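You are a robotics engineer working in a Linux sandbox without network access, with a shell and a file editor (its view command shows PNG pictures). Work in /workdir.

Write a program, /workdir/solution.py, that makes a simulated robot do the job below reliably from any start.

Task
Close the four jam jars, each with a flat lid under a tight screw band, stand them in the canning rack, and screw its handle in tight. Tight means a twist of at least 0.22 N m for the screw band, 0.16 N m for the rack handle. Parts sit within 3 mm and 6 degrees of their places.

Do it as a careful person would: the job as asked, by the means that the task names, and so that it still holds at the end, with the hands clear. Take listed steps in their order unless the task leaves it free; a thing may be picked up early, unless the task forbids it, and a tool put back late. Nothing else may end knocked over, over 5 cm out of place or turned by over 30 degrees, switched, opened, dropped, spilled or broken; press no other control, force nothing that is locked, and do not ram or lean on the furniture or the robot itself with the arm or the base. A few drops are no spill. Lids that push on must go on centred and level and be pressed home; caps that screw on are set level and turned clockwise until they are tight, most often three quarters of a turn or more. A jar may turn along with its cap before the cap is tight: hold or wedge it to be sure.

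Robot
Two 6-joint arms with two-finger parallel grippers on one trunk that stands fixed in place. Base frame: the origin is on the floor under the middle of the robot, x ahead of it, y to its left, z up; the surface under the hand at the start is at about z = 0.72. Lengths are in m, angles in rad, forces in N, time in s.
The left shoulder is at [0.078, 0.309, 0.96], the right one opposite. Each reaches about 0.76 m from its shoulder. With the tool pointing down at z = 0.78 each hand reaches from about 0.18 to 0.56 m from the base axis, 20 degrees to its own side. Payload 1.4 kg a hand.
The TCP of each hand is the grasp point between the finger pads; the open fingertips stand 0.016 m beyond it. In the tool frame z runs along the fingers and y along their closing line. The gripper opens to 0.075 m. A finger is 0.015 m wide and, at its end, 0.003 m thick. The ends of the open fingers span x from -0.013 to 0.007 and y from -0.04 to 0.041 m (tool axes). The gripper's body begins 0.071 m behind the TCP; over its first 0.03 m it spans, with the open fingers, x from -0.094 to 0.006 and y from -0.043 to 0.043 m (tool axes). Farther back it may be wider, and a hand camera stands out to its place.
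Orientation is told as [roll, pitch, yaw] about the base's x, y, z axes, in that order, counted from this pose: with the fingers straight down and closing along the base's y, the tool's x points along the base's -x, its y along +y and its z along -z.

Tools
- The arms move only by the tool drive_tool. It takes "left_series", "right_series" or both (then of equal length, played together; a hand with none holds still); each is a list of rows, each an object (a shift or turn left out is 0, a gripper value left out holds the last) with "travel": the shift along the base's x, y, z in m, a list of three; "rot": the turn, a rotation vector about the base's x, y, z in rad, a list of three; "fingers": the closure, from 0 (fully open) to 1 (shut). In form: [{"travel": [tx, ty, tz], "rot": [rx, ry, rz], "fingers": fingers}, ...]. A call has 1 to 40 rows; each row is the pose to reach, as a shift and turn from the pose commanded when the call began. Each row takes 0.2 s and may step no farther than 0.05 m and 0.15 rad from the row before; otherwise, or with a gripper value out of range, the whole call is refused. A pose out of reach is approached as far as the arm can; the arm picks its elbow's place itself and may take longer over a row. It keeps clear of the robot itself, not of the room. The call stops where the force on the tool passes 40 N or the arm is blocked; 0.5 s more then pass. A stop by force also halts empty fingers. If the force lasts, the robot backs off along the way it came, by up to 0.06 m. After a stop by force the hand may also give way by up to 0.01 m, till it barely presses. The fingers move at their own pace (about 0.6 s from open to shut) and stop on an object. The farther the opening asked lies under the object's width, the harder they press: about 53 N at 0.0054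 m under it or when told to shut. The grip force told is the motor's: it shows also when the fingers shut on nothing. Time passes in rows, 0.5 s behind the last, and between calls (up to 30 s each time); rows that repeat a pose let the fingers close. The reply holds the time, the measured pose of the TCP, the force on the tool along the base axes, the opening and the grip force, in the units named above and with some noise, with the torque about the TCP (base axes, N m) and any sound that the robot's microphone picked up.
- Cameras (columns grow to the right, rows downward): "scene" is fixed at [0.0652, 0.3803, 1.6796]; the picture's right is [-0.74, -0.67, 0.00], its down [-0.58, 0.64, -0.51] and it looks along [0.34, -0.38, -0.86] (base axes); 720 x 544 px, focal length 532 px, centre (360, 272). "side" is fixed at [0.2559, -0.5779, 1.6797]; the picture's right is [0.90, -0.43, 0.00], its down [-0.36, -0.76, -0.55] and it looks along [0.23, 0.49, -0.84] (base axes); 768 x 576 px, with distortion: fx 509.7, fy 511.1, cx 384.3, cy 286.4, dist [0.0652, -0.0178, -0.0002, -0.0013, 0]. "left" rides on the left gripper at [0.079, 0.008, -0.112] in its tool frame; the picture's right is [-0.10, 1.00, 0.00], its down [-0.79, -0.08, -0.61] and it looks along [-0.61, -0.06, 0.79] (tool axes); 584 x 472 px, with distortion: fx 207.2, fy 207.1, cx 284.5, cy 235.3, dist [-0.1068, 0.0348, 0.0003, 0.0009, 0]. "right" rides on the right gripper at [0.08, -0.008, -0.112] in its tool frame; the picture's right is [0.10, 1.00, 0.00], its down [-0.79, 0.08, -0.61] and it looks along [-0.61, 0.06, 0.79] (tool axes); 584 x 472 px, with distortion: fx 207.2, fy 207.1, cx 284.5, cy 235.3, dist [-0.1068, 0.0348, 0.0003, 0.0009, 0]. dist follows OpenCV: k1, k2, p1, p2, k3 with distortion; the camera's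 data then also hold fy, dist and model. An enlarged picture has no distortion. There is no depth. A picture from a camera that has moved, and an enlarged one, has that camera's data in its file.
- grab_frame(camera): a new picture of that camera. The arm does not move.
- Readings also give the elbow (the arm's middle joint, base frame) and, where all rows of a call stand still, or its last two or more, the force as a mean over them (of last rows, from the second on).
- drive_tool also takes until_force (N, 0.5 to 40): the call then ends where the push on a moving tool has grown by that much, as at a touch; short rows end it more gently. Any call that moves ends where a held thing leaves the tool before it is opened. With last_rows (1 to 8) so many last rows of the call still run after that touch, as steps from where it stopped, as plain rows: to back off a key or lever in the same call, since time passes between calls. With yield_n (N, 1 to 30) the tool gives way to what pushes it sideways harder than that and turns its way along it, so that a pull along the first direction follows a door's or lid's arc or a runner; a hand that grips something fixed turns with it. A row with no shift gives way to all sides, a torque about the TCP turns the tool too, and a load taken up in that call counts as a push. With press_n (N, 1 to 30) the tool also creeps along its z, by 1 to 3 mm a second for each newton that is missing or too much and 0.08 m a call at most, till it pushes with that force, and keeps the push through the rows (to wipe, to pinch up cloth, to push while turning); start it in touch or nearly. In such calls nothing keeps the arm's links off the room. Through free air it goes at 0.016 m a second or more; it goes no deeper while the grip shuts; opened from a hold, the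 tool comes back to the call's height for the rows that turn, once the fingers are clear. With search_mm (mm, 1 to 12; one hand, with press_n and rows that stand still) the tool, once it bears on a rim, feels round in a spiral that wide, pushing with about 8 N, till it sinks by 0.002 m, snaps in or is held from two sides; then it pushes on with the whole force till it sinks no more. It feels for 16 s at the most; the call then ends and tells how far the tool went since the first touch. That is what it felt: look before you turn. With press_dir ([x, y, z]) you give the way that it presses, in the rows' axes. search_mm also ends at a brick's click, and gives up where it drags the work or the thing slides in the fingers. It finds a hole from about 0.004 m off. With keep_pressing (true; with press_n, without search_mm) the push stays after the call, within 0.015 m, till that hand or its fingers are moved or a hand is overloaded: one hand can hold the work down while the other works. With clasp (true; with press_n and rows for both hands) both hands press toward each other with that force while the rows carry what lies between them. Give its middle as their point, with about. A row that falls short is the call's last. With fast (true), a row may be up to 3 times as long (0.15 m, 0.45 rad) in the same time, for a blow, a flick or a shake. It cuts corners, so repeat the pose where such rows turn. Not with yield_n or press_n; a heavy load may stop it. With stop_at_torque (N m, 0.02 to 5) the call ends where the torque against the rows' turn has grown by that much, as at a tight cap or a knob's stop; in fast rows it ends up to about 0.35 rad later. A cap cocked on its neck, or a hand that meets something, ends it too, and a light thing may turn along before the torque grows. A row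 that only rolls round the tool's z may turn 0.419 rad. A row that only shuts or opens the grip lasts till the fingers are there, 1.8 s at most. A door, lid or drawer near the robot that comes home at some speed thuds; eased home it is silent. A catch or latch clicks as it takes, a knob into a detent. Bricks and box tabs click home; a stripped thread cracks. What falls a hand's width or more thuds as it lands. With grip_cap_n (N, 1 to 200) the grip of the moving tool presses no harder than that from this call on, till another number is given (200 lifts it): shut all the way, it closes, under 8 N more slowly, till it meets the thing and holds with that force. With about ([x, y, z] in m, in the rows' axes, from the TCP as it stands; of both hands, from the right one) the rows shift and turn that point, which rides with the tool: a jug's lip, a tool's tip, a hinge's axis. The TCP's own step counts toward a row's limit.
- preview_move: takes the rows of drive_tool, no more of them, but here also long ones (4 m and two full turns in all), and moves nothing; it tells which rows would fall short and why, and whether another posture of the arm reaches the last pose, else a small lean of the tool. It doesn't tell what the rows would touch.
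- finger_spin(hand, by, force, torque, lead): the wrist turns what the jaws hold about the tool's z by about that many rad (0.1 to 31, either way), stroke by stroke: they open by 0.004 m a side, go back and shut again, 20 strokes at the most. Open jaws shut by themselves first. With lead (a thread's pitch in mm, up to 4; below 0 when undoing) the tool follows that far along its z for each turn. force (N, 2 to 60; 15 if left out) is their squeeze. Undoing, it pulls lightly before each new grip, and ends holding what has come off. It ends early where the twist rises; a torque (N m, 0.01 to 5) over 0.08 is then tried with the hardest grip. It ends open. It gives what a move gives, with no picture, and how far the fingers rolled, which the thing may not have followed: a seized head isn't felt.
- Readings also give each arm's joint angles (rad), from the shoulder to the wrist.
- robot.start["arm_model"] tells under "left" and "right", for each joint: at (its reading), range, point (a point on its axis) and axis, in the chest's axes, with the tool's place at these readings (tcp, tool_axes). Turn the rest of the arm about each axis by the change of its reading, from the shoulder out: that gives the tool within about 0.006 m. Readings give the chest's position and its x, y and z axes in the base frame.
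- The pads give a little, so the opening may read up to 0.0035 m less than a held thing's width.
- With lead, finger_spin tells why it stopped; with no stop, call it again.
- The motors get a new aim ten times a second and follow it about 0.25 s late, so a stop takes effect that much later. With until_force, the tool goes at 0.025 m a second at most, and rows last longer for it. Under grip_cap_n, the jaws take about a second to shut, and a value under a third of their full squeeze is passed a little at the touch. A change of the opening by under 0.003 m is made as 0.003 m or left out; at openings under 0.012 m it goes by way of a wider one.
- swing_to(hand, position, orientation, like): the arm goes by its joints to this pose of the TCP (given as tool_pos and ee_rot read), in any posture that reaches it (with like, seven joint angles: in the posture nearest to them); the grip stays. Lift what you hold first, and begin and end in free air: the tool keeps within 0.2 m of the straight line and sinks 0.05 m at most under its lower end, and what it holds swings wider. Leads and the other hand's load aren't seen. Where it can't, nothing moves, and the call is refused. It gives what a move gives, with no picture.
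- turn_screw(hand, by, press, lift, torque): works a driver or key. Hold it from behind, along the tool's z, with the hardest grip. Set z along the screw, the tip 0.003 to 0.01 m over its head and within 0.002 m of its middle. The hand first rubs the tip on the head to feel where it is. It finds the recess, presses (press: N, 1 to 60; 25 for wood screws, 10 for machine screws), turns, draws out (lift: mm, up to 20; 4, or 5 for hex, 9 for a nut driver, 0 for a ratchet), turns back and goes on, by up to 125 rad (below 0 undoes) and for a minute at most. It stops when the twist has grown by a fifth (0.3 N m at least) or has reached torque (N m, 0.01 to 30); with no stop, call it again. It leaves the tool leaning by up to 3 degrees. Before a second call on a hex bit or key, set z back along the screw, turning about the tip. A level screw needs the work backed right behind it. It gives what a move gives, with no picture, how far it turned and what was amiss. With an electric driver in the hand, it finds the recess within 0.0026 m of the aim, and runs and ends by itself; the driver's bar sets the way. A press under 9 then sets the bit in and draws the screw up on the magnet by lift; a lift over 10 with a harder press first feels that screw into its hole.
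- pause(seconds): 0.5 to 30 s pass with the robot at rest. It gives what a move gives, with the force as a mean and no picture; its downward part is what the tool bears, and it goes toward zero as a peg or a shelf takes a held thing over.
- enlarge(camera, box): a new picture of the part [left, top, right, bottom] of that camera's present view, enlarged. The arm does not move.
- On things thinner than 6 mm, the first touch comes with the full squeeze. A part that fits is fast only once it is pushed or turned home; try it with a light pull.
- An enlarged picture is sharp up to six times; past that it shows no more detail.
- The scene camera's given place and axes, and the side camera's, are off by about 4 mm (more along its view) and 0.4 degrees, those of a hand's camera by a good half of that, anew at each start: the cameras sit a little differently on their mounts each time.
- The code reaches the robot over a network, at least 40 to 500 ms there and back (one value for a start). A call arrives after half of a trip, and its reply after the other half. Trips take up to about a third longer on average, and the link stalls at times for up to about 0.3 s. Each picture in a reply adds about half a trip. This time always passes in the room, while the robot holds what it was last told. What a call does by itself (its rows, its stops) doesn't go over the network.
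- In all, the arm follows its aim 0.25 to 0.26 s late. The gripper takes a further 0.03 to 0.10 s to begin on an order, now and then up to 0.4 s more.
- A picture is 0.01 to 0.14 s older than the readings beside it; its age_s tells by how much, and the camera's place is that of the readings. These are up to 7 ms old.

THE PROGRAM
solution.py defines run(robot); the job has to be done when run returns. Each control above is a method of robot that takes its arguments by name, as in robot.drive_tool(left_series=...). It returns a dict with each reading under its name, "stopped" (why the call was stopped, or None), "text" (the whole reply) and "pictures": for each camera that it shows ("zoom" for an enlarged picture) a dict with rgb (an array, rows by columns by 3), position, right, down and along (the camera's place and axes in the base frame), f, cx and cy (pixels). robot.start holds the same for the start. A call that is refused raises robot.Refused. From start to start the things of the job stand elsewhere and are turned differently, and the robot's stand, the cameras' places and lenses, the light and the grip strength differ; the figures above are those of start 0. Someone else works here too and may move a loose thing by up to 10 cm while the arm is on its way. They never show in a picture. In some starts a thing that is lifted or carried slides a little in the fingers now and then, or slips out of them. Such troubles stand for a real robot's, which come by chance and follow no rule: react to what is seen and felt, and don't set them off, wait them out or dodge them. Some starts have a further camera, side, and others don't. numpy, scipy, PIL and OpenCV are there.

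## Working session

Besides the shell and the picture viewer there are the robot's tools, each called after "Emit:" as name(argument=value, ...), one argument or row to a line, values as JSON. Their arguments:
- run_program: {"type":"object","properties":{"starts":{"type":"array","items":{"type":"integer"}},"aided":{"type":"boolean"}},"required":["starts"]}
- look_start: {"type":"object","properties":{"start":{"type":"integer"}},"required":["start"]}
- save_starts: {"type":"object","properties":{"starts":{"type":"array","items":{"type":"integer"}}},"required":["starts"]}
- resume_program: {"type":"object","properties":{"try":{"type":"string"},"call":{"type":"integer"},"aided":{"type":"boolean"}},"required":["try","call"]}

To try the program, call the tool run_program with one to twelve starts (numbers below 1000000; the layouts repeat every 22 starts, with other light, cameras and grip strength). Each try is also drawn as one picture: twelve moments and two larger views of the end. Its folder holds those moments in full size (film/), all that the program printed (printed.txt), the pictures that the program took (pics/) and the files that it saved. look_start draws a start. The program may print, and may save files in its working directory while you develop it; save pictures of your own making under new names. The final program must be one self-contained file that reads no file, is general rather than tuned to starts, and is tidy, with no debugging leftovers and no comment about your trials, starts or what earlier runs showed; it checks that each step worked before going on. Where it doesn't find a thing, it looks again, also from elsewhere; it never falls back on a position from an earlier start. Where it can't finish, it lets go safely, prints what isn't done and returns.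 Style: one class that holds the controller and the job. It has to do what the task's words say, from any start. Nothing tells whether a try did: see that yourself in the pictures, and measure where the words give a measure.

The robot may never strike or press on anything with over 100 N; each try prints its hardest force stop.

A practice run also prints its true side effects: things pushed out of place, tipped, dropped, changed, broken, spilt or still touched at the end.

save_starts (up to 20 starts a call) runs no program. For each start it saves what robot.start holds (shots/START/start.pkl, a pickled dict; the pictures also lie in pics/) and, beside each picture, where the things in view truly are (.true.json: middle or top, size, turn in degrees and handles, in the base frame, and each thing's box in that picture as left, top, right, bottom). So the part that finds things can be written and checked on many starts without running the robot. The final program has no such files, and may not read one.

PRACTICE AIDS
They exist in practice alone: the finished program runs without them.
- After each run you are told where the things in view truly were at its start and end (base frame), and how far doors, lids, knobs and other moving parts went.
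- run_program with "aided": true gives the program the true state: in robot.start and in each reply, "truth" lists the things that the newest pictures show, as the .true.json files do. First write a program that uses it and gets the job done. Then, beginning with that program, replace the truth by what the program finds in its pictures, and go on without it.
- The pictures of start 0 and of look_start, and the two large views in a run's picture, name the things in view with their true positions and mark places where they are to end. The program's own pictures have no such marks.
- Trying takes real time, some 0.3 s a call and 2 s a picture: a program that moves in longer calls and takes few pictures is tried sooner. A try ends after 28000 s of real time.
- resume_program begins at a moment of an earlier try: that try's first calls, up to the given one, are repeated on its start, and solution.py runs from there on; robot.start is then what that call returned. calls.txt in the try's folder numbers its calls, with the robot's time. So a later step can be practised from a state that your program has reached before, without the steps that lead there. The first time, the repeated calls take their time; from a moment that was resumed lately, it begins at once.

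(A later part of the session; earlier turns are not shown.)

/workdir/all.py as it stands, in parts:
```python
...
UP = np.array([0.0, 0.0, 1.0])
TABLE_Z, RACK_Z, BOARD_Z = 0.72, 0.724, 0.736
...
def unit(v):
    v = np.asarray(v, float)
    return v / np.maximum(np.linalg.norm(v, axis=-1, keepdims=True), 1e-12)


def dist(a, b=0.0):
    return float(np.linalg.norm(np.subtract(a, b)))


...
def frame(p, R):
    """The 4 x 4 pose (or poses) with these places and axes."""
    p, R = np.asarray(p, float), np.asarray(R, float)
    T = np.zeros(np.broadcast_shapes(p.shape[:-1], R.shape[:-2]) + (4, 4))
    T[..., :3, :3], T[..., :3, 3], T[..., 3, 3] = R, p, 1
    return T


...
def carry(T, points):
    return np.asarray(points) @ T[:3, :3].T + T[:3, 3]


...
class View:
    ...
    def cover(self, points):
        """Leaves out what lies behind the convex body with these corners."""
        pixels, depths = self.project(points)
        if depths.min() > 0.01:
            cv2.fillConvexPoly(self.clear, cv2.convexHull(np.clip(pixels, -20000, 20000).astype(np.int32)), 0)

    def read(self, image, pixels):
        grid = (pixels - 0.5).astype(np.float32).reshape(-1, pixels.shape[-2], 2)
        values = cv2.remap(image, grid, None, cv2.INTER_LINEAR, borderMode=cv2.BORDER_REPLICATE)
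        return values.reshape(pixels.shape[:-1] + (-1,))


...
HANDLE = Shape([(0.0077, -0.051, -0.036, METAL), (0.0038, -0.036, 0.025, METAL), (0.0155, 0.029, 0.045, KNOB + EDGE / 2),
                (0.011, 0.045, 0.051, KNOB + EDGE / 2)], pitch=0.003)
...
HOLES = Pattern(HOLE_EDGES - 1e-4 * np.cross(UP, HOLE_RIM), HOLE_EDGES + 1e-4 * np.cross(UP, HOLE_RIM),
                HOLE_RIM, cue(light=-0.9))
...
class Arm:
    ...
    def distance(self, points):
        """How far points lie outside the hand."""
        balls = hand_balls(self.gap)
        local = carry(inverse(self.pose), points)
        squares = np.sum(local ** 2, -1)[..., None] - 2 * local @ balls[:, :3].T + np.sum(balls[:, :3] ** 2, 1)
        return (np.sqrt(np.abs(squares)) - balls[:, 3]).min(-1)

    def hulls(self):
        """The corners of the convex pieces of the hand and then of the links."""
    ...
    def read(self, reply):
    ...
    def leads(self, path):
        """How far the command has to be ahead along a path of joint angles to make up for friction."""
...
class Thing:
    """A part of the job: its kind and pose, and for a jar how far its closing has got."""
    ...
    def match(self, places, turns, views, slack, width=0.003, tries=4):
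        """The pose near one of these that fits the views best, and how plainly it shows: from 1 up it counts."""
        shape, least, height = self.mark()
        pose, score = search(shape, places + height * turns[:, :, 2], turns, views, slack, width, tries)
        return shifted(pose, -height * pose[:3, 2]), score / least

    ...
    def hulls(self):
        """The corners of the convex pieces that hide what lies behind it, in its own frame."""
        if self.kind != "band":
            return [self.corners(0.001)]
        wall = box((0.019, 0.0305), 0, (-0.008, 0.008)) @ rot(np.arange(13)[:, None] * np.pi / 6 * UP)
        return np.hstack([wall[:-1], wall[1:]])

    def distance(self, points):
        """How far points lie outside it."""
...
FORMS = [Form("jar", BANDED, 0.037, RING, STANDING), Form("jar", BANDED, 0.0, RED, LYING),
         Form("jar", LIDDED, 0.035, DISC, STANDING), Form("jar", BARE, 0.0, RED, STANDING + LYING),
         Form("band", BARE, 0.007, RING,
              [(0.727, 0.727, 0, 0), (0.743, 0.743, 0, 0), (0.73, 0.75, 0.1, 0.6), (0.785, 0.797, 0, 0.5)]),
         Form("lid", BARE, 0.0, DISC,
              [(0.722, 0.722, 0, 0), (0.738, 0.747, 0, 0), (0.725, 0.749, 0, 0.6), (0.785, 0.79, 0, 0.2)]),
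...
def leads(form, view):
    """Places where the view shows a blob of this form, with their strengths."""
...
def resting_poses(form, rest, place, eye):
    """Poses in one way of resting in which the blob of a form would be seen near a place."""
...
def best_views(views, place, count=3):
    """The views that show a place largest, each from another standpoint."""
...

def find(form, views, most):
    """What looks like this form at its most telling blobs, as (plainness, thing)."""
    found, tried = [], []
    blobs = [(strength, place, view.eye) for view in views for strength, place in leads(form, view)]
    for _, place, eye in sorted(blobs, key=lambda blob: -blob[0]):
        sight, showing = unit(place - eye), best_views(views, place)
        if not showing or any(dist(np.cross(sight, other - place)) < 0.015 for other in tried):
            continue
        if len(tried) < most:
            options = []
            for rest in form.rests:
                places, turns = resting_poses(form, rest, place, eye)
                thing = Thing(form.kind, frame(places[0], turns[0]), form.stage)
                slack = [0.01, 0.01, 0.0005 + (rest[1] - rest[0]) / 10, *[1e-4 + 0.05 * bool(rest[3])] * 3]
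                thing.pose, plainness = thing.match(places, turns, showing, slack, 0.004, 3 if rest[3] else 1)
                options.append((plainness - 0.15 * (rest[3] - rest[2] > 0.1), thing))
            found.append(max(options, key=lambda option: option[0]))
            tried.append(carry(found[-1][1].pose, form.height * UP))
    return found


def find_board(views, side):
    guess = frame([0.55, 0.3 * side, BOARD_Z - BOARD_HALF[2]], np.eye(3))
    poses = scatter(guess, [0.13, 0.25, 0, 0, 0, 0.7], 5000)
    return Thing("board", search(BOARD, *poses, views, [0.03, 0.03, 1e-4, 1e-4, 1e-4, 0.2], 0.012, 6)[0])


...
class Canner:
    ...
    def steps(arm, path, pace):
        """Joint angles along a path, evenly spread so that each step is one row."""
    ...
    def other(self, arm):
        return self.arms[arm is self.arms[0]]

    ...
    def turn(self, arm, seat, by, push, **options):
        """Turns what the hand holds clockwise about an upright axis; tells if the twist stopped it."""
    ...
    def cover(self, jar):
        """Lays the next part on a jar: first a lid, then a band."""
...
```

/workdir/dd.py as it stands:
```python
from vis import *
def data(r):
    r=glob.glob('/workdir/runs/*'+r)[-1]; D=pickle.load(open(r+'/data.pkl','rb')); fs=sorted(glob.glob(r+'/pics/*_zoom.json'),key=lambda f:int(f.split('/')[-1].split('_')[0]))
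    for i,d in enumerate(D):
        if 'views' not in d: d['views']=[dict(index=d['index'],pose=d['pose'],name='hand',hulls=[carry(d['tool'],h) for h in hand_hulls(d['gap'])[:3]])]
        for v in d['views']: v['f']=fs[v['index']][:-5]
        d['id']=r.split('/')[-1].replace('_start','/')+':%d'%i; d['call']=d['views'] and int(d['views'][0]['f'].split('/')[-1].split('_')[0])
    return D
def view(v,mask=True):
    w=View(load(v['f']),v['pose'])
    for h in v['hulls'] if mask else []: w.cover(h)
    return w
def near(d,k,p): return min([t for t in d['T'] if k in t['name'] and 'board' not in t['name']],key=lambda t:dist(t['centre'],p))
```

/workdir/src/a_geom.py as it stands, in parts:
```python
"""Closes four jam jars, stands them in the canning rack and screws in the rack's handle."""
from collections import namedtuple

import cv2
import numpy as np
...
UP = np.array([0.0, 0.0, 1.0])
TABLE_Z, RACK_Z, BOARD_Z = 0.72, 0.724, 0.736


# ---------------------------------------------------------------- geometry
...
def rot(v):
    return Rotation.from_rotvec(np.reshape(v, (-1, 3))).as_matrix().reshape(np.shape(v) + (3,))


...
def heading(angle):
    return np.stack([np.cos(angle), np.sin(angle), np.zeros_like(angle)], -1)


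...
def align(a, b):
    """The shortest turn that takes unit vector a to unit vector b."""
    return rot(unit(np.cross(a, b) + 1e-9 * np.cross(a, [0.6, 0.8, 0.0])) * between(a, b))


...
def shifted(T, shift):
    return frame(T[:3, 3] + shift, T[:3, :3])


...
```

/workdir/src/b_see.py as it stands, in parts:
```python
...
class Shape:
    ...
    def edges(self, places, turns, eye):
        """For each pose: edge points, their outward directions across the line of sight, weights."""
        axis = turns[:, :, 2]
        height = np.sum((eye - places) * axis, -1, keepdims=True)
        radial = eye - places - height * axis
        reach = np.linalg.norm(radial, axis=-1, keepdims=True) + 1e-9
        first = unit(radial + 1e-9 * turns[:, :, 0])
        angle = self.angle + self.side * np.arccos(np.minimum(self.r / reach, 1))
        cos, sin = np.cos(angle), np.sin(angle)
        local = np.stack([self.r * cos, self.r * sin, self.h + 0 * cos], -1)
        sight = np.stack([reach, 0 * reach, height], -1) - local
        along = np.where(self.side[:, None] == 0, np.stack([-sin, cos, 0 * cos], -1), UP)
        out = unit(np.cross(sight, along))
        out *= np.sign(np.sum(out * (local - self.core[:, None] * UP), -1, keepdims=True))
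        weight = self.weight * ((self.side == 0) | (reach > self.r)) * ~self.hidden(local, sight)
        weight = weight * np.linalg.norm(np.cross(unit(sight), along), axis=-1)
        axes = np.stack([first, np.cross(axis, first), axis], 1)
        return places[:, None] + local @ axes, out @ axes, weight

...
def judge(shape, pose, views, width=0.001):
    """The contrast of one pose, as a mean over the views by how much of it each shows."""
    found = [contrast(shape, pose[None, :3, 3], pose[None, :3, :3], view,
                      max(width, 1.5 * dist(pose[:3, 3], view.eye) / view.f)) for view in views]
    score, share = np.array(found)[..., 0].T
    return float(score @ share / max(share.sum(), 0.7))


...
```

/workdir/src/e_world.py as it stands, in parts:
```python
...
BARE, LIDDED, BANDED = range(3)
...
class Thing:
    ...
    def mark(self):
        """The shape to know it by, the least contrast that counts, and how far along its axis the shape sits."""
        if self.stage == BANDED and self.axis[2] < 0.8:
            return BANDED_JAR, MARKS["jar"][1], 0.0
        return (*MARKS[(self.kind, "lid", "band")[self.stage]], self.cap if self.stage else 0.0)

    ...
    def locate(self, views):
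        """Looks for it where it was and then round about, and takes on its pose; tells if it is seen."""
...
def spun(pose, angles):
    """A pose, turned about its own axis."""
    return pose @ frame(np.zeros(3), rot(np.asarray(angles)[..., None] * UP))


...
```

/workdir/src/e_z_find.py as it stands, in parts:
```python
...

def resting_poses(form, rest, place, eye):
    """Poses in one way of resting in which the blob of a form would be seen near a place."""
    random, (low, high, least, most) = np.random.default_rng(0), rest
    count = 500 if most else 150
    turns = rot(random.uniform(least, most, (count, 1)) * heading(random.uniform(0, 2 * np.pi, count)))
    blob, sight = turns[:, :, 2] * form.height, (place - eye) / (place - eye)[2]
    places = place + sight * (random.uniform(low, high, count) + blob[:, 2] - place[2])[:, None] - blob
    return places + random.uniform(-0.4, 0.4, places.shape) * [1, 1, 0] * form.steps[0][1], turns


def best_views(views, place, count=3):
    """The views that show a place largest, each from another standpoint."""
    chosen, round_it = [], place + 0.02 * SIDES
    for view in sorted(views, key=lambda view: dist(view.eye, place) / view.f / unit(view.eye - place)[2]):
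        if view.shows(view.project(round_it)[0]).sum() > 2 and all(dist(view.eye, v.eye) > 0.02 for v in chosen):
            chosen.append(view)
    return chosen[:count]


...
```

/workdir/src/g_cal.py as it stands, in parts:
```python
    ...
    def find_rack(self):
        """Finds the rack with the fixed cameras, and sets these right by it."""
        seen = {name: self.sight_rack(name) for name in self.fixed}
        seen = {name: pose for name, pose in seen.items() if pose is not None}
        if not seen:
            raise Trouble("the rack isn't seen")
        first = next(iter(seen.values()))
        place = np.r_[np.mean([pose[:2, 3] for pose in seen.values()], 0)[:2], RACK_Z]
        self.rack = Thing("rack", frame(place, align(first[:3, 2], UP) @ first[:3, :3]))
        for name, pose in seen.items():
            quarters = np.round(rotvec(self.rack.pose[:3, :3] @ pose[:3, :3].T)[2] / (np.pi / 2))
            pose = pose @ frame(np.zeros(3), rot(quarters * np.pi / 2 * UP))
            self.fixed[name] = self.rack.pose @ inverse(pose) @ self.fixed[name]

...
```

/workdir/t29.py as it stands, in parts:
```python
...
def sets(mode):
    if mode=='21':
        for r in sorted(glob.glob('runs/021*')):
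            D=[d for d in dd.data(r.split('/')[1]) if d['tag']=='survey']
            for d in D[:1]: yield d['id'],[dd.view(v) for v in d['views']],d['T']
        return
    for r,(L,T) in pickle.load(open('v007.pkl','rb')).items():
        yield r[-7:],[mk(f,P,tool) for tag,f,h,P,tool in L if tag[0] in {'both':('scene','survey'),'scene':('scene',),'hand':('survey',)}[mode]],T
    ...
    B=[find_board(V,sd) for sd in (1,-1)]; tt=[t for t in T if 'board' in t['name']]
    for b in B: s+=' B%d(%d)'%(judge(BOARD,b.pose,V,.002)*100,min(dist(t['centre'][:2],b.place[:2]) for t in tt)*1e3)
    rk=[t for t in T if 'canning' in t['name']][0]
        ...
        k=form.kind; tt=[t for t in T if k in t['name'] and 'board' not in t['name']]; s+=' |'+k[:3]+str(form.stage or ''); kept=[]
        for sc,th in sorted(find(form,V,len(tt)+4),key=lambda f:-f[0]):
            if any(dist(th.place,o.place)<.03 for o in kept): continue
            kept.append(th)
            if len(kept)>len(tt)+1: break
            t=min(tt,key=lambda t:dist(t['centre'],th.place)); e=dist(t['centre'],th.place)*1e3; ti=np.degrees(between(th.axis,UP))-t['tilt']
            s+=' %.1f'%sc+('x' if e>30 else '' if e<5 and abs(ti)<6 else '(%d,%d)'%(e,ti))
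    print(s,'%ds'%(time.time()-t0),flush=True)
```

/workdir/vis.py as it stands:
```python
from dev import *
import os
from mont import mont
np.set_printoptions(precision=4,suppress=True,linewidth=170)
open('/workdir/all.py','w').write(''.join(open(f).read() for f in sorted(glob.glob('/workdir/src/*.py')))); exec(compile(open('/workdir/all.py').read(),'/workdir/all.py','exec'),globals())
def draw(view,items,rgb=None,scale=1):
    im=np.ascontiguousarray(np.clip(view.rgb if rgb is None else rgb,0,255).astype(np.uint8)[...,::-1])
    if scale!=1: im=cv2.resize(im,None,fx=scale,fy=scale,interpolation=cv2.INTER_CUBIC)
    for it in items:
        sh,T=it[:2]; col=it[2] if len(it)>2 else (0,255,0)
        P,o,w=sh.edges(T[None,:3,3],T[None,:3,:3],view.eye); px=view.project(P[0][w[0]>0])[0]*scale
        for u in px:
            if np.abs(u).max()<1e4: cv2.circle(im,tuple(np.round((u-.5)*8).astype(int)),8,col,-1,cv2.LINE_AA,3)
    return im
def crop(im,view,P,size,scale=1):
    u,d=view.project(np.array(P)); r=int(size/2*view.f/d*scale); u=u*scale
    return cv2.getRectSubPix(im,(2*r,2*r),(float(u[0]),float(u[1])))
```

```bash
cd /workdir; python3 - <<'E'
def sub(f,a,b,n=1):
    s=open(f).read(); assert a in s,(f,a); open(f,'w').write(s.replace(a,b) if n==0 else s.replace(a,b,n))
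sub('vis.py',"""open('/workdir/all.py','w').write(''.join(open(f).read() for f in sorted(glob.glob('/workdir/src/*.py')))); exec(compile(open('/workdir/all.py').read(),'/workdir/all.py','exec'),globals())""","""_s=''.join(open(f).read() for f in sorted(glob.glob('/workdir/src/*.py'))); open('/workdir/all.py','w').write(_s); exec(compile(_s,'/workdir/all.py','exec'),globals())""")
f='src/e_z_find.py'
s=open(f).read(); a=s.index('def find(form'); b=s.index('def find_board')
s=s[:a]+'''def unrest(thing, known):
    """How far a thing would hang in the air, or stick in the table or in what is known."""
    corners = carry(thing.pose, thing.corners())
    gap = np.min([corners[:, 2] - TABLE_Z, *(other.distance(corners) for other in known)])
    return max(gap - (0.012 if thing.kind == "lid" else 0.004), -0.004 - gap, 0)


def find(form, views, known, most):
    """What looks like this form at its most telling blobs, as (plainness, thing)."""
    found, tried = [], []
    blobs = [(strength, place, view.eye) for view in views for strength, place in leads(form, view)]
    for _, place, eye in sorted(blobs, key=lambda blob: -blob[0]):
        if len(found) == most or any(dist(np.cross(unit(place - eye), other - place)) < 0.024 for other in tried):
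            continue
        showing, options = best_views(views, place), []
        for rest in form.rests if showing else []:
            places, turns = resting_poses(form, rest, place, eye)
            thing = Thing(form.kind, frame(places[0], turns[0]), form.stage)
            slack = [0.01, 0.01, 0.0005 + (rest[1] - rest[0]) / 10, *[1e-4 + 0.05 * bool(rest[3])] * 3]
            thing.pose, plainness = thing.match(places, turns, showing, slack, 0.004, 3 if rest[3] else 1)
            options.append((plainness - 0.15 * (rest[3] - rest[2] > 0.1) - 60 * unrest(thing, known), thing))
        if options:
            found.append(max(options, key=lambda option: option[0]))
            tried += [place, carry(found[-1][1].pose, form.height * UP)][:1 + (found[-1][0] > 1.2)]
    return found


'''+s[b:]
open(f,'w').write(s)
sub('t29.py','find(form,V,len(tt)+4)','find(form,V,B,len(tt)+4)')
sub('t29.py',"min(dist(t['centre'][:2],b.place[:2]) for t in tt)*1e3)","min([.099]+[dist(t['centre'][:2],b.place[:2]) for t in tt])*1e3)")
sub('t29.py',"""            kept.append(th)
""","""            kept.append(th)
            if sc>1.2 and len(kept)<=len(tt):
                for v in V:
                    for h in th.hulls(): v.cover(carry(th.pose,h))
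""")
E
export OMP_NUM_THREADS=1; for m in both 21; do echo $m; (python3 t29.py $m 0 & python3 t29.py $m 1; wait); done
```

```text
both
start0 B63(1) B58(2) |jar 2.3 2.3 2.2 2.2 1.4x |ban 1.6 1.6 1.2 1.2 0.5x |lid 1.9 1.8 1.6 1.5 0.8x |han 1.6x 1.1 25s
tart12 B56(99) B59(2) |jar 2.4 2.3 2.2 0.8x 0.8(9,27) |ban 1.5 1.5 1.4 1.4 0.2x |lid 2.0 1.9 1.8(5,0) 1.5 0.6x |han 1.2(5,-2) 1.1x 25s
tart17 B80(0) B64(0) |jar 2.5 2.1 2.0 1.4(9,-4) 1.1x |ban 1.7 1.7 1.6 1.4 0.5x |lid 1.9 1.8 1.7 1.6 0.4x |han 1.5 1.5x 24s
tart13 B66(99) B49(22) |jar 2.5 2.1 1.9 1.3 1.3x |ban 1.7 1.6 1.5 1.2 0.7x |lid 1.6 1.5 1.4 1.3(5,0) 0.6x |han 0.8x 0.8x 24s
tart21 B70(2) B67(1) |jar 2.6 2.3 2.3 1.0(23,-3) |ban 1.5 1.5 1.4 1.2 0.2x |lid 1.9 1.9 1.7 1.6 0.7x |han 1.7 1.3x 24s
tart46 B76(0) B66(0) |jar 2.5 2.3 2.2 1.7 0.5x |ban 1.8 1.7 1.6 1.4(22,0) 0.5x |lid 2.0 1.9 1.6 1.3(5,0) 0.7x |han 1.5 1.1x 24s
tart48 B80(2) B72(99) |jar 2.4 1.9 1.4(23,89) 1.3(1,-8) 1.1x |ban 1.6 1.6 1.6 1.5 0.7x |lid 1.8 1.7 1.6 1.5 0.7x |han 1.0 1.0x 26s
tart52 B53(1) B62(2) |jar 2.6 2.2 1.8 1.5(1,-20) 1.0x |ban 1.9 1.8 1.7 1.4 0.5x |lid 1.7 1.7 1.6(4,10) 1.6 0.5x |han 1.2(10,-3) 1.0x 26s
tart58 B55(2) B71(99) |jar 2.5 2.3 2.3 1.8(8,-5) 0.6x |ban 1.5 1.5 1.3 0.5(5,-10) 0.4x |lid 1.9 1.8 1.8 1.5 0.9x |han 2.2 1.4x 27s
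tart60 B60(99) B71(2) |jar 2.3 2.3 2.2 2.1 0.9x |ban 1.8 1.7 1.6 1.4 0.4x |lid 1.7 1.6 1.5 1.1 0.5x |han 1.3(11,10) 0.8x 26s
21
1/47:0 B69(99) B68(99) |jar 2.7 2.6 2.3 2.3 1.4x |ban 1.7 1.7(24,0) 1.6 1.1(11,2) 0.2x |lid 2.0 1.9 1.5 1.3(5,7) 0.5x |han 2.1 0.6x 16s
1/45:0 B49(99) B64(99) |jar 2.4 2.4 2.2 2.2 1.1x |ban 1.5(11,9) 1.5 1.3 0.6(13,-31) 0.5x |lid 1.9(5,0) 1.8 1.7 1.7 0.4x |han 1.9(3,16) 1.1x 17s
1/50:0 B49(99) B55(99) |jar 2.4 2.3 2.1 2.0 1.8x |ban 1.6(18,0) 0.9 0.8 0.7(10,0) 0.4x |lid 1.8(2,12) 1.4(16,11) 1.4(5,0) 1.2(8,0) 0.7x |han 2.5(8,-5) 0.7x 13s
1/54:0 B78(99) B64(99) |jar 2.6 2.6 2.4 2.2 1.4x |ban 1.9 1.9 1.9 1.9 0.4x |lid 2.0 1.9 1.7(3,7) 1.6 0.7x |han 2.1 0.8x 16s
1/62:0 B91(99) B63(99) |jar 3.0 2.4 2.3 2.2 0.9x |ban 1.9 1.9 1.6 1.5 0.2x |lid 2.0 1.7(5,5) 1.7 1.6(6,18) 1.0x |han 1.9 0.8x 16s
1/64:0 B91(99) B85(0) |jar 2.9 2.5 2.5 2.4 1.0x |ban 1.9 1.9 1.8 1.6 0.5x |lid 2.2 2.1 1.6(5,14) 1.5(5,5) 0.7x |han 1.4 0.7x 17s
```

```bash
cd /workdir; cat > t32.py <<'E'
from t29 import *
ims=[]
for i,(r,V,T) in enumerate(sets('both')):
    B=[find_board(V[:6],sd) for sd in (1,-1)]
    t=[t for t in T if 'handle' in t['name']][0]; p=np.array(t['centre']); S=best_views(V,p)
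    F=sorted(find(FORMS[-1],V,B,4),key=lambda f:-f[0]); print(r,t['tilt'],p,[(round(s,1),round(dist(th.place,p)*1e3)) for s,th in F])
    th=min(F,key=lambda f:dist(f[1].place,p))[1]
    row=[cv2.resize(crop(draw(v,[(HANDLE,th.pose)],scale=2),v,p,.16,2),(240,240)) for v in S]+[np.zeros((240,240,3),np.uint8)]*3
    ims.append(np.hstack(row[:3]))
cv2.imwrite('v/a.png',np.vstack([np.hstack(ims[i:i+2]) for i in range(0,10,2)]))
E
python3 t32.py
```

```text
_start0 84 [ 0.602 -0.472  0.749] [(1.6, 512), (0.9, 5), (0.4, 241), (np.float64(0.2), 128)]
start12 84 [ 0.472 -0.529  0.749] [(1.2, 5), (0.4, 654), (np.float64(0.2), 928), (np.float64(-0.4), 907)]
start13 73 [ 0.454 -0.49   0.743] [(0.8, 368), (np.float64(0.8), 28), (0.3, 349), (0.3, 338)]
start17 85 [ 0.536 -0.419  0.749] [(1.5, 2), (0.5, 496), (0.2, 225), (np.float64(0.2), 804)]
start21 84 [ 0.57  -0.478  0.749] [(1.7, 2), (0.5, 197), (np.float64(0.2), 845), (np.float64(0.2), 786)]
start46 73 [ 0.708 -0.469  0.743] [(1.3, 2), (0.2, 75), (np.float64(0.1), 505), (np.float64(0.0), 897)]
start48 84 [ 0.631 -0.427  0.749] [(1.0, 1), (np.float64(0.5), 310), (np.float64(0.3), 651), (0.2, 67)]
start52 73 [ 0.507 -0.438  0.743] [(np.float64(1.2), 10), (1.0, 412), (0.4, 210), (np.float64(-0.2), 247)]
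start58 100 [ 0.543 -0.515  0.744] [(2.2, 3), (np.float64(1.4), 419), (np.float64(0.2), 594), (-0.0, 767)]
start60 84 [ 0.375 -0.462  0.733] [(1.3, 12), (0.4, 602), (0.3, 268), (np.float64(0.2), 594)]
```

View /workdir/v/a.png

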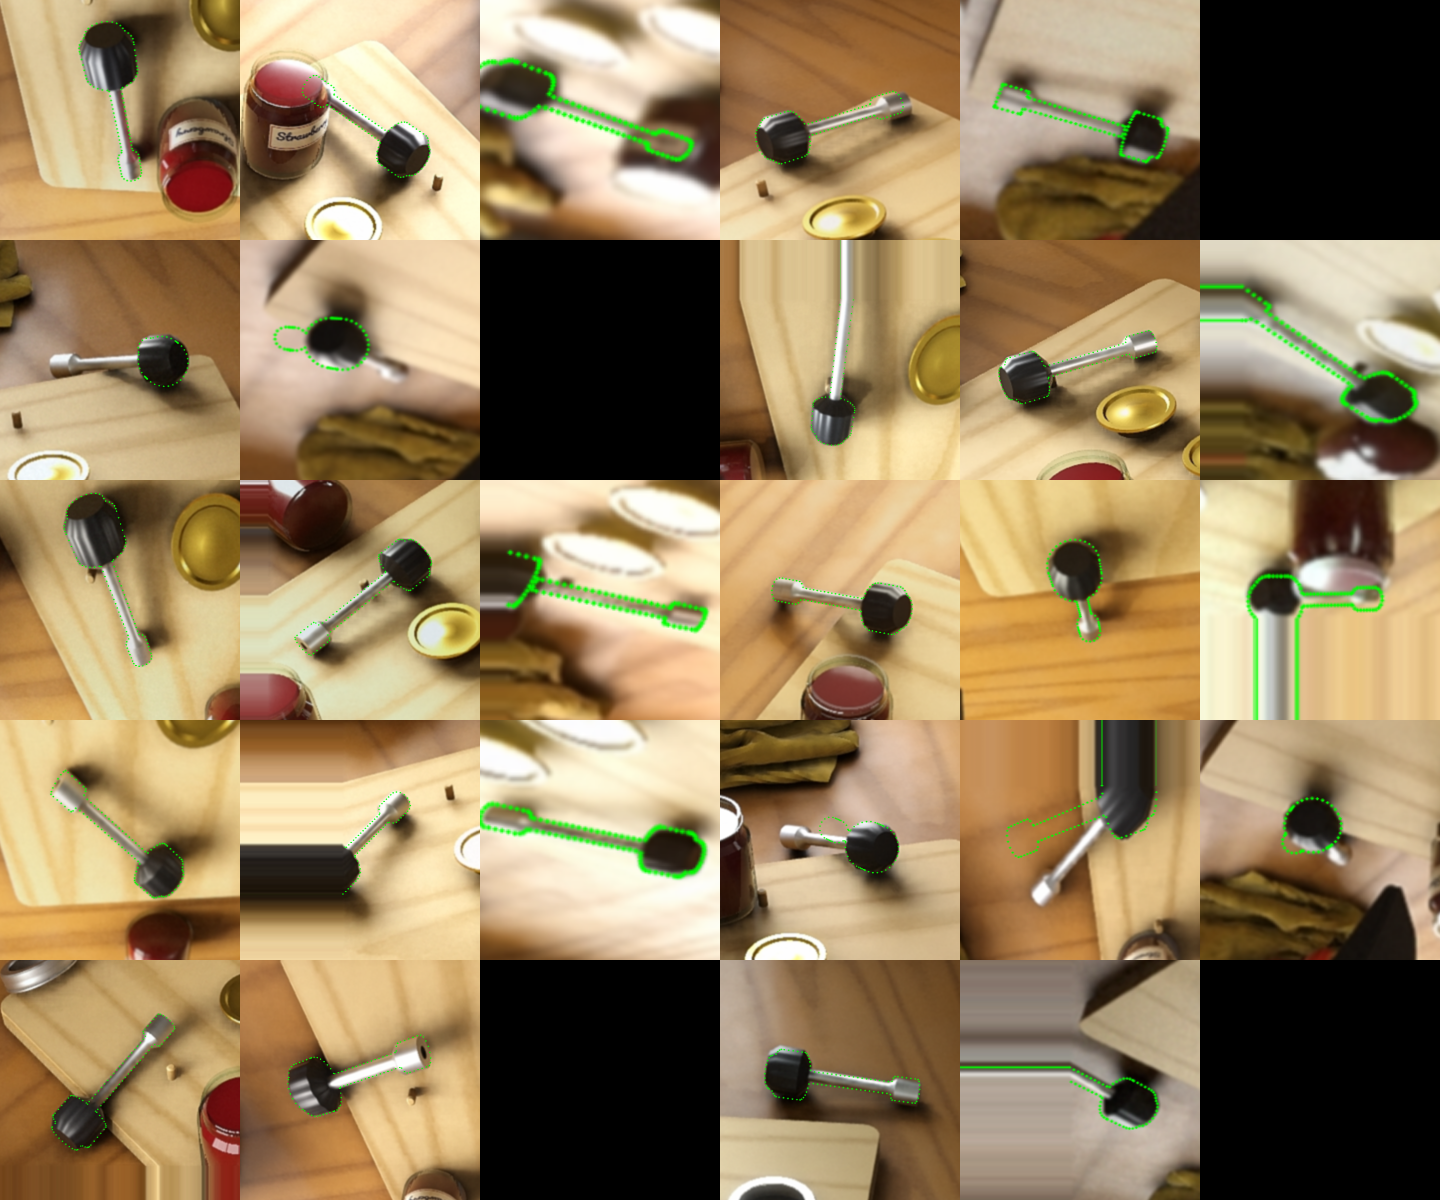

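```bash
cd /workdir; python3 - <<'E'
def sub(f,a,b,n=1):
    s=open(f).read(); assert a in s,(f,a); open(f,'w').write(s.replace(a,b) if n==0 else s.replace(a,b,n))
f='src/e_z_find.py'
s=open(f).read(); a=s.index('def resting_poses'); b=s.index('def best_views')
s=s[:a]+'''def resting_poses(form, rest, place, eye, spread):
    """Poses in one way of resting in which the blob of a form would be seen near a place."""
    random, (low, high, least, most) = np.random.default_rng(0), rest
    count = 500 if most else 150
    turns = rot(random.uniform(least, most, (count, 1)) * heading(random.uniform(0, 2 * np.pi, count)))
    blob, sight = turns[:, :, 2] * form.height, (place - eye) / (place - eye)[2]
    places = place + sight * (random.uniform(low, high, count) + blob[:, 2] - place[2])[:, None] - blob
    return places + random.uniform(-spread, spread, places.shape) * [1, 1, 0], turns


'''+s[b:]
a=s.index('def find(form'); b=s.index('def find_board')
s=s[:a]+'''def explain(form, views, known, place, eye, spread):
    """The thing of this form that best explains a blob, as (plainness, thing)."""
    options = []
    for low, high, least, most in form.rests:
        places, turns = resting_poses(form, (low, high, least, most), place, eye, spread)
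        thing = Thing(form.kind, frame(places[0], turns[0]), form.stage)
        slack = [0.01, 0.01, 0.0005 + (high - low) / 10, *[1e-4 + 0.05 * bool(most)] * 3]
        thing.pose, plainness = thing.match(places, turns, views, slack, 0.004, 3 if most else 1)
        options.append((plainness - 0.15 * (most - least > 0.1) - 60 * unrest(thing, known), thing))
    return max(options, key=first)


def find(form, views, known, most):
    """What looks like this form at its most telling blobs, as (plainness, thing)."""
    found, tried = [], []
    blobs = [(strength, place, view.eye) for view in views for strength, place in leads(form, view)]
    for _, place, eye in sorted(blobs, key=first, reverse=True):
        if len(found) == most or any(dist(np.cross(unit(place - eye), other - place)) < 0.024 for other in tried):
            continue
        showing = best_views(views, place)
        if showing:
            best = explain(form, showing, known, place, eye, 0.4 * form.steps[0][1])
            tried.append(place)
            if best[0] > 0.6 and (best[0] < 1.5 or not best[1].upright):
                place = carry(best[1].pose, form.height * UP)
                best = max(best, explain(form, best_views(views, place) or showing, known, place, eye, 0.002), key=first)
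            if best[0] > 1.2:
                tried.append(carry(best[1].pose, form.height * UP))
            found.append(best)
    return found


'''+s[b:]
open(f,'w').write(s)
sub('src/a_geom.py','from collections import namedtuple\n','from collections import namedtuple\nfrom operator import itemgetter\n')
sub('src/a_geom.py','TABLE_Z, RACK_Z, BOARD_Z = 0.72, 0.724, 0.736\n','TABLE_Z, RACK_Z, BOARD_Z = 0.72, 0.724, 0.736\nfirst = itemgetter(0)\n')
s=open('src/b_see.py').read()
s=s.replace('first = unit(radial','near = unit(radial').replace('np.stack([first, np.cross(axis, first), axis], 1)','np.stack([near, np.cross(axis, near), axis], 1)'); open('src/b_see.py','w').write(s)
sub('src/g_cal.py','''        first = next(iter(seen.values()))''','''        turn = next(iter(seen.values()))[:3, :3]''')
sub('src/g_cal.py','align(first[:3, 2], UP) @ first[:3, :3]','align(turn[:, 2], UP) @ turn')
E
export OMP_NUM_THREADS=1; for m in both; do echo $m; (python3 t29.py $m 0 & python3 t29.py $m 1; wait); done
cat > t33.py <<'E'
# rack verification with jars in it
from t29 import *
for r in sorted(glob.glob('runs/021*')):
    for d in dd.data(r.split('/')[1]):
        if d['kind']!='rack' and d['tag']!='survey': continue
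        if d['tag']=='sight' and d['tool'] is None: continue
        t=[t for t in d['T'] if 'canning' in t['name']]
        if not t: continue
        t=t[0]; J=[j for j in d['T'] if 'jam jar' in j['name'] and 'board' not in j['name'] and dist(j['centre'][:2],t['centre'][:2])<.2]; n=sum(dist(j['centre'][:2],t['centre'][:2])<.1 for j in J)
        if d['tag']=='survey' and not n: continue
        V=[dd.view(v) for v in (d['views'] if d['tag']=='survey' else d['views'][:1])]
        for v in V:
            for j in J: v.cover(carry(frame(j['centre'],np.eye(3)),Thing('jar',None,BANDED).corners(.001)))
            if d['held']: v.cover(carry(d['tool']@d['held'][1],Thing('jar',None,BANDED).corners(.001)))
        P=frame(np.r_[t['centre'][:2],RACK_Z],rot(np.radians(t['yaw'])*UP)); V=best_views(V,P[:3,3]) or V
        s=''
        for g in (P,spun(P,.4),shifted(P,[.04,.03,0])):
            th=Thing('rack',g); t0=time.time(); ok=th.locate(V); s+=' %d %.2f %s'%(ok,judge(HOLES,th.pose,V),((th.place-P[:3,3])*1e3).round(1) if ok else '')
        print(d['id'],d['tag'],n,len(V),s,'%.1fs'%(time.time()-t0))
E
python3 t33.py
```

```text
both
start0 B63(1) B58(2) |jar 2.3 2.3 2.2 2.2 1.5x |ban 1.6 1.6 1.2 1.2(5,-2) 0.5x |lid 1.9 1.8 1.6 1.5 0.8x |han 1.7x 1.1 32s
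tart12 B56(99) B59(2) |jar 2.4 2.3 2.2 1.7 0.8x |ban 1.5 1.5 1.4 1.4 0.2x |lid 2.0 1.9 1.8(5,0) 1.5 0.6x |han 1.4 1.1x 35s
tart13 B66(99) B49(22) |jar 2.5 2.1 1.9 1.6 1.3x |ban 1.7 1.6 1.5 1.2 0.7x |lid 1.6 1.5 1.4 1.3(5,0) 0.6x |han 1.2(5,0) 0.9x 35s
tart17 B80(0) B64(0) |jar 2.5 2.1 2.1 1.4(9,-4) 1.1x |ban 1.7 1.7 1.6 1.4 0.5x |lid 1.9 1.8 1.7 1.6 0.4x |han 1.5 1.5x 34s
tart21 B70(2) B67(1) |jar 2.6 2.3 2.3 1.0(23,-3) |ban 1.5 1.5 1.4 1.2 0.2x |lid 1.9 1.9 1.7 1.6 0.8x |han 2.0x 1.7 33s
tart46 B76(0) B66(0) |jar 2.5 2.3 2.2 1.7(0,6) 0.5x |ban 1.8 1.7 1.6 1.4(22,0) 0.5x |lid 2.0 1.9 1.6 1.3(5,0) 0.7x |han 1.7 1.2x 35s
tart48 B80(2) B72(99) |jar 2.4 2.4 1.9 1.6 1.2x |ban 1.6 1.6 1.6 1.5 0.7x |lid 1.8 1.7 1.6 1.5 0.7x |han 1.2 1.0x 37s
tart52 B53(1) B62(2) |jar 2.6 2.2 2.1 1.8 1.0x |ban 1.9 1.8 1.7 1.5 0.5x |lid 1.7 1.7 1.6(4,10) 1.6 0.5x |han 1.7 1.0x 34s
tart58 B55(2) B71(99) |jar 2.5 2.3 2.3 2.0 1.0x |ban 1.5 1.5 1.3 0.5(5,-10) 0.4x |lid 1.9 1.8 1.8 1.5 0.9x |han 2.2 1.4x 35s
tart60 B60(99) B71(2) |jar 2.3 2.3 2.2 2.1 1.1x |ban 1.8 1.7 1.6 1.4 0.4x |lid 1.7 1.6 1.5 1.1 0.5x |han 1.3(9,8) 0.8x 35s
021/54:81 sight 3 1  1 0.93 [0.2 0.1 0.8] 1 0.39 [0.2 0.2 0.8] 0 -0.00  0.4s
021/54:85 sight 6 1  1 0.83 [ 0.3 -0.5  0.4] 1 0.37 [ 0.4 -0.5  0.4] 0 0.02  0.4s
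021/54:89 sight 9 1  1 0.68 [-0.4  0.2  0.6] 0 0.10  0 0.04  0.4s
021/54:93 sight 12 1  1 0.38 [-0.8 -0.1  0.3] 0 0.06  0 0.00  0.4s
021/54:95 survey 4 1  1 0.43 [-0.2  0.4  0.8] 0 0.03  0 -0.01  0.3s
021/54:98 sight 12 1  0 0.16  0 -0.02  0 0.00  0.4s
```

```bash
cd /workdir; cat > t32.py <<'E'
from t29 import *
ims=[]
for i,(r,V,T) in enumerate(sets('both')):
  if i not in (0,3,4,8): continue
  B=[find_board(V[:6],sd) for sd in (1,-1)]
  for form,k,n in ((FORMS[-1],'handle',4),(FORMS[3],'jam jar',8)):
    tt=[t for t in T if k in t['name'] and 'board' not in t['name']]
    F=[f for f in sorted(find(form,V,B,n),key=lambda f:-f[0]) if min(dist(f[1].place,t['centre']) for t in tt)>.03]
    th=F[0][1]; p=th.place; S=best_views(V,p); print(r,k,round(F[0][0],1),p.round(2),len(S))
    row=[cv2.resize(crop(draw(v,[(th.mark()[0],th.pose)],scale=2),v,p,.2,2),(200,200)) for v in S]+[np.zeros((200,200,3),np.uint8)]*3
    ims.append(np.hstack(row[:3]))
cv2.imwrite('v/a.png',np.vstack([np.hstack(ims[i:i+2]) for i in range(0,8,2)]))
E
python3 t32.py
```

```text
_start0 handle 1.7 [ 0.15 -0.71  0.74] 1
_start0 jam jar 1.5 [ 0.57 -0.69  0.75] 2
start17 handle 0.5 [0.37 0.05 0.73] 2
start17 jam jar 1.1 [0.42 0.32 0.75] 2
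start21 handle 0.5 [ 0.51 -0.67  0.73] 3
start21 jam jar 1.0 [ 0.53 -0.57  0.75] 2
start58 handle 1.4 [ 0.15 -0.67  0.74] 1
start58 jam jar 1.0 [ 0.73 -0.33  0.75] 3
```

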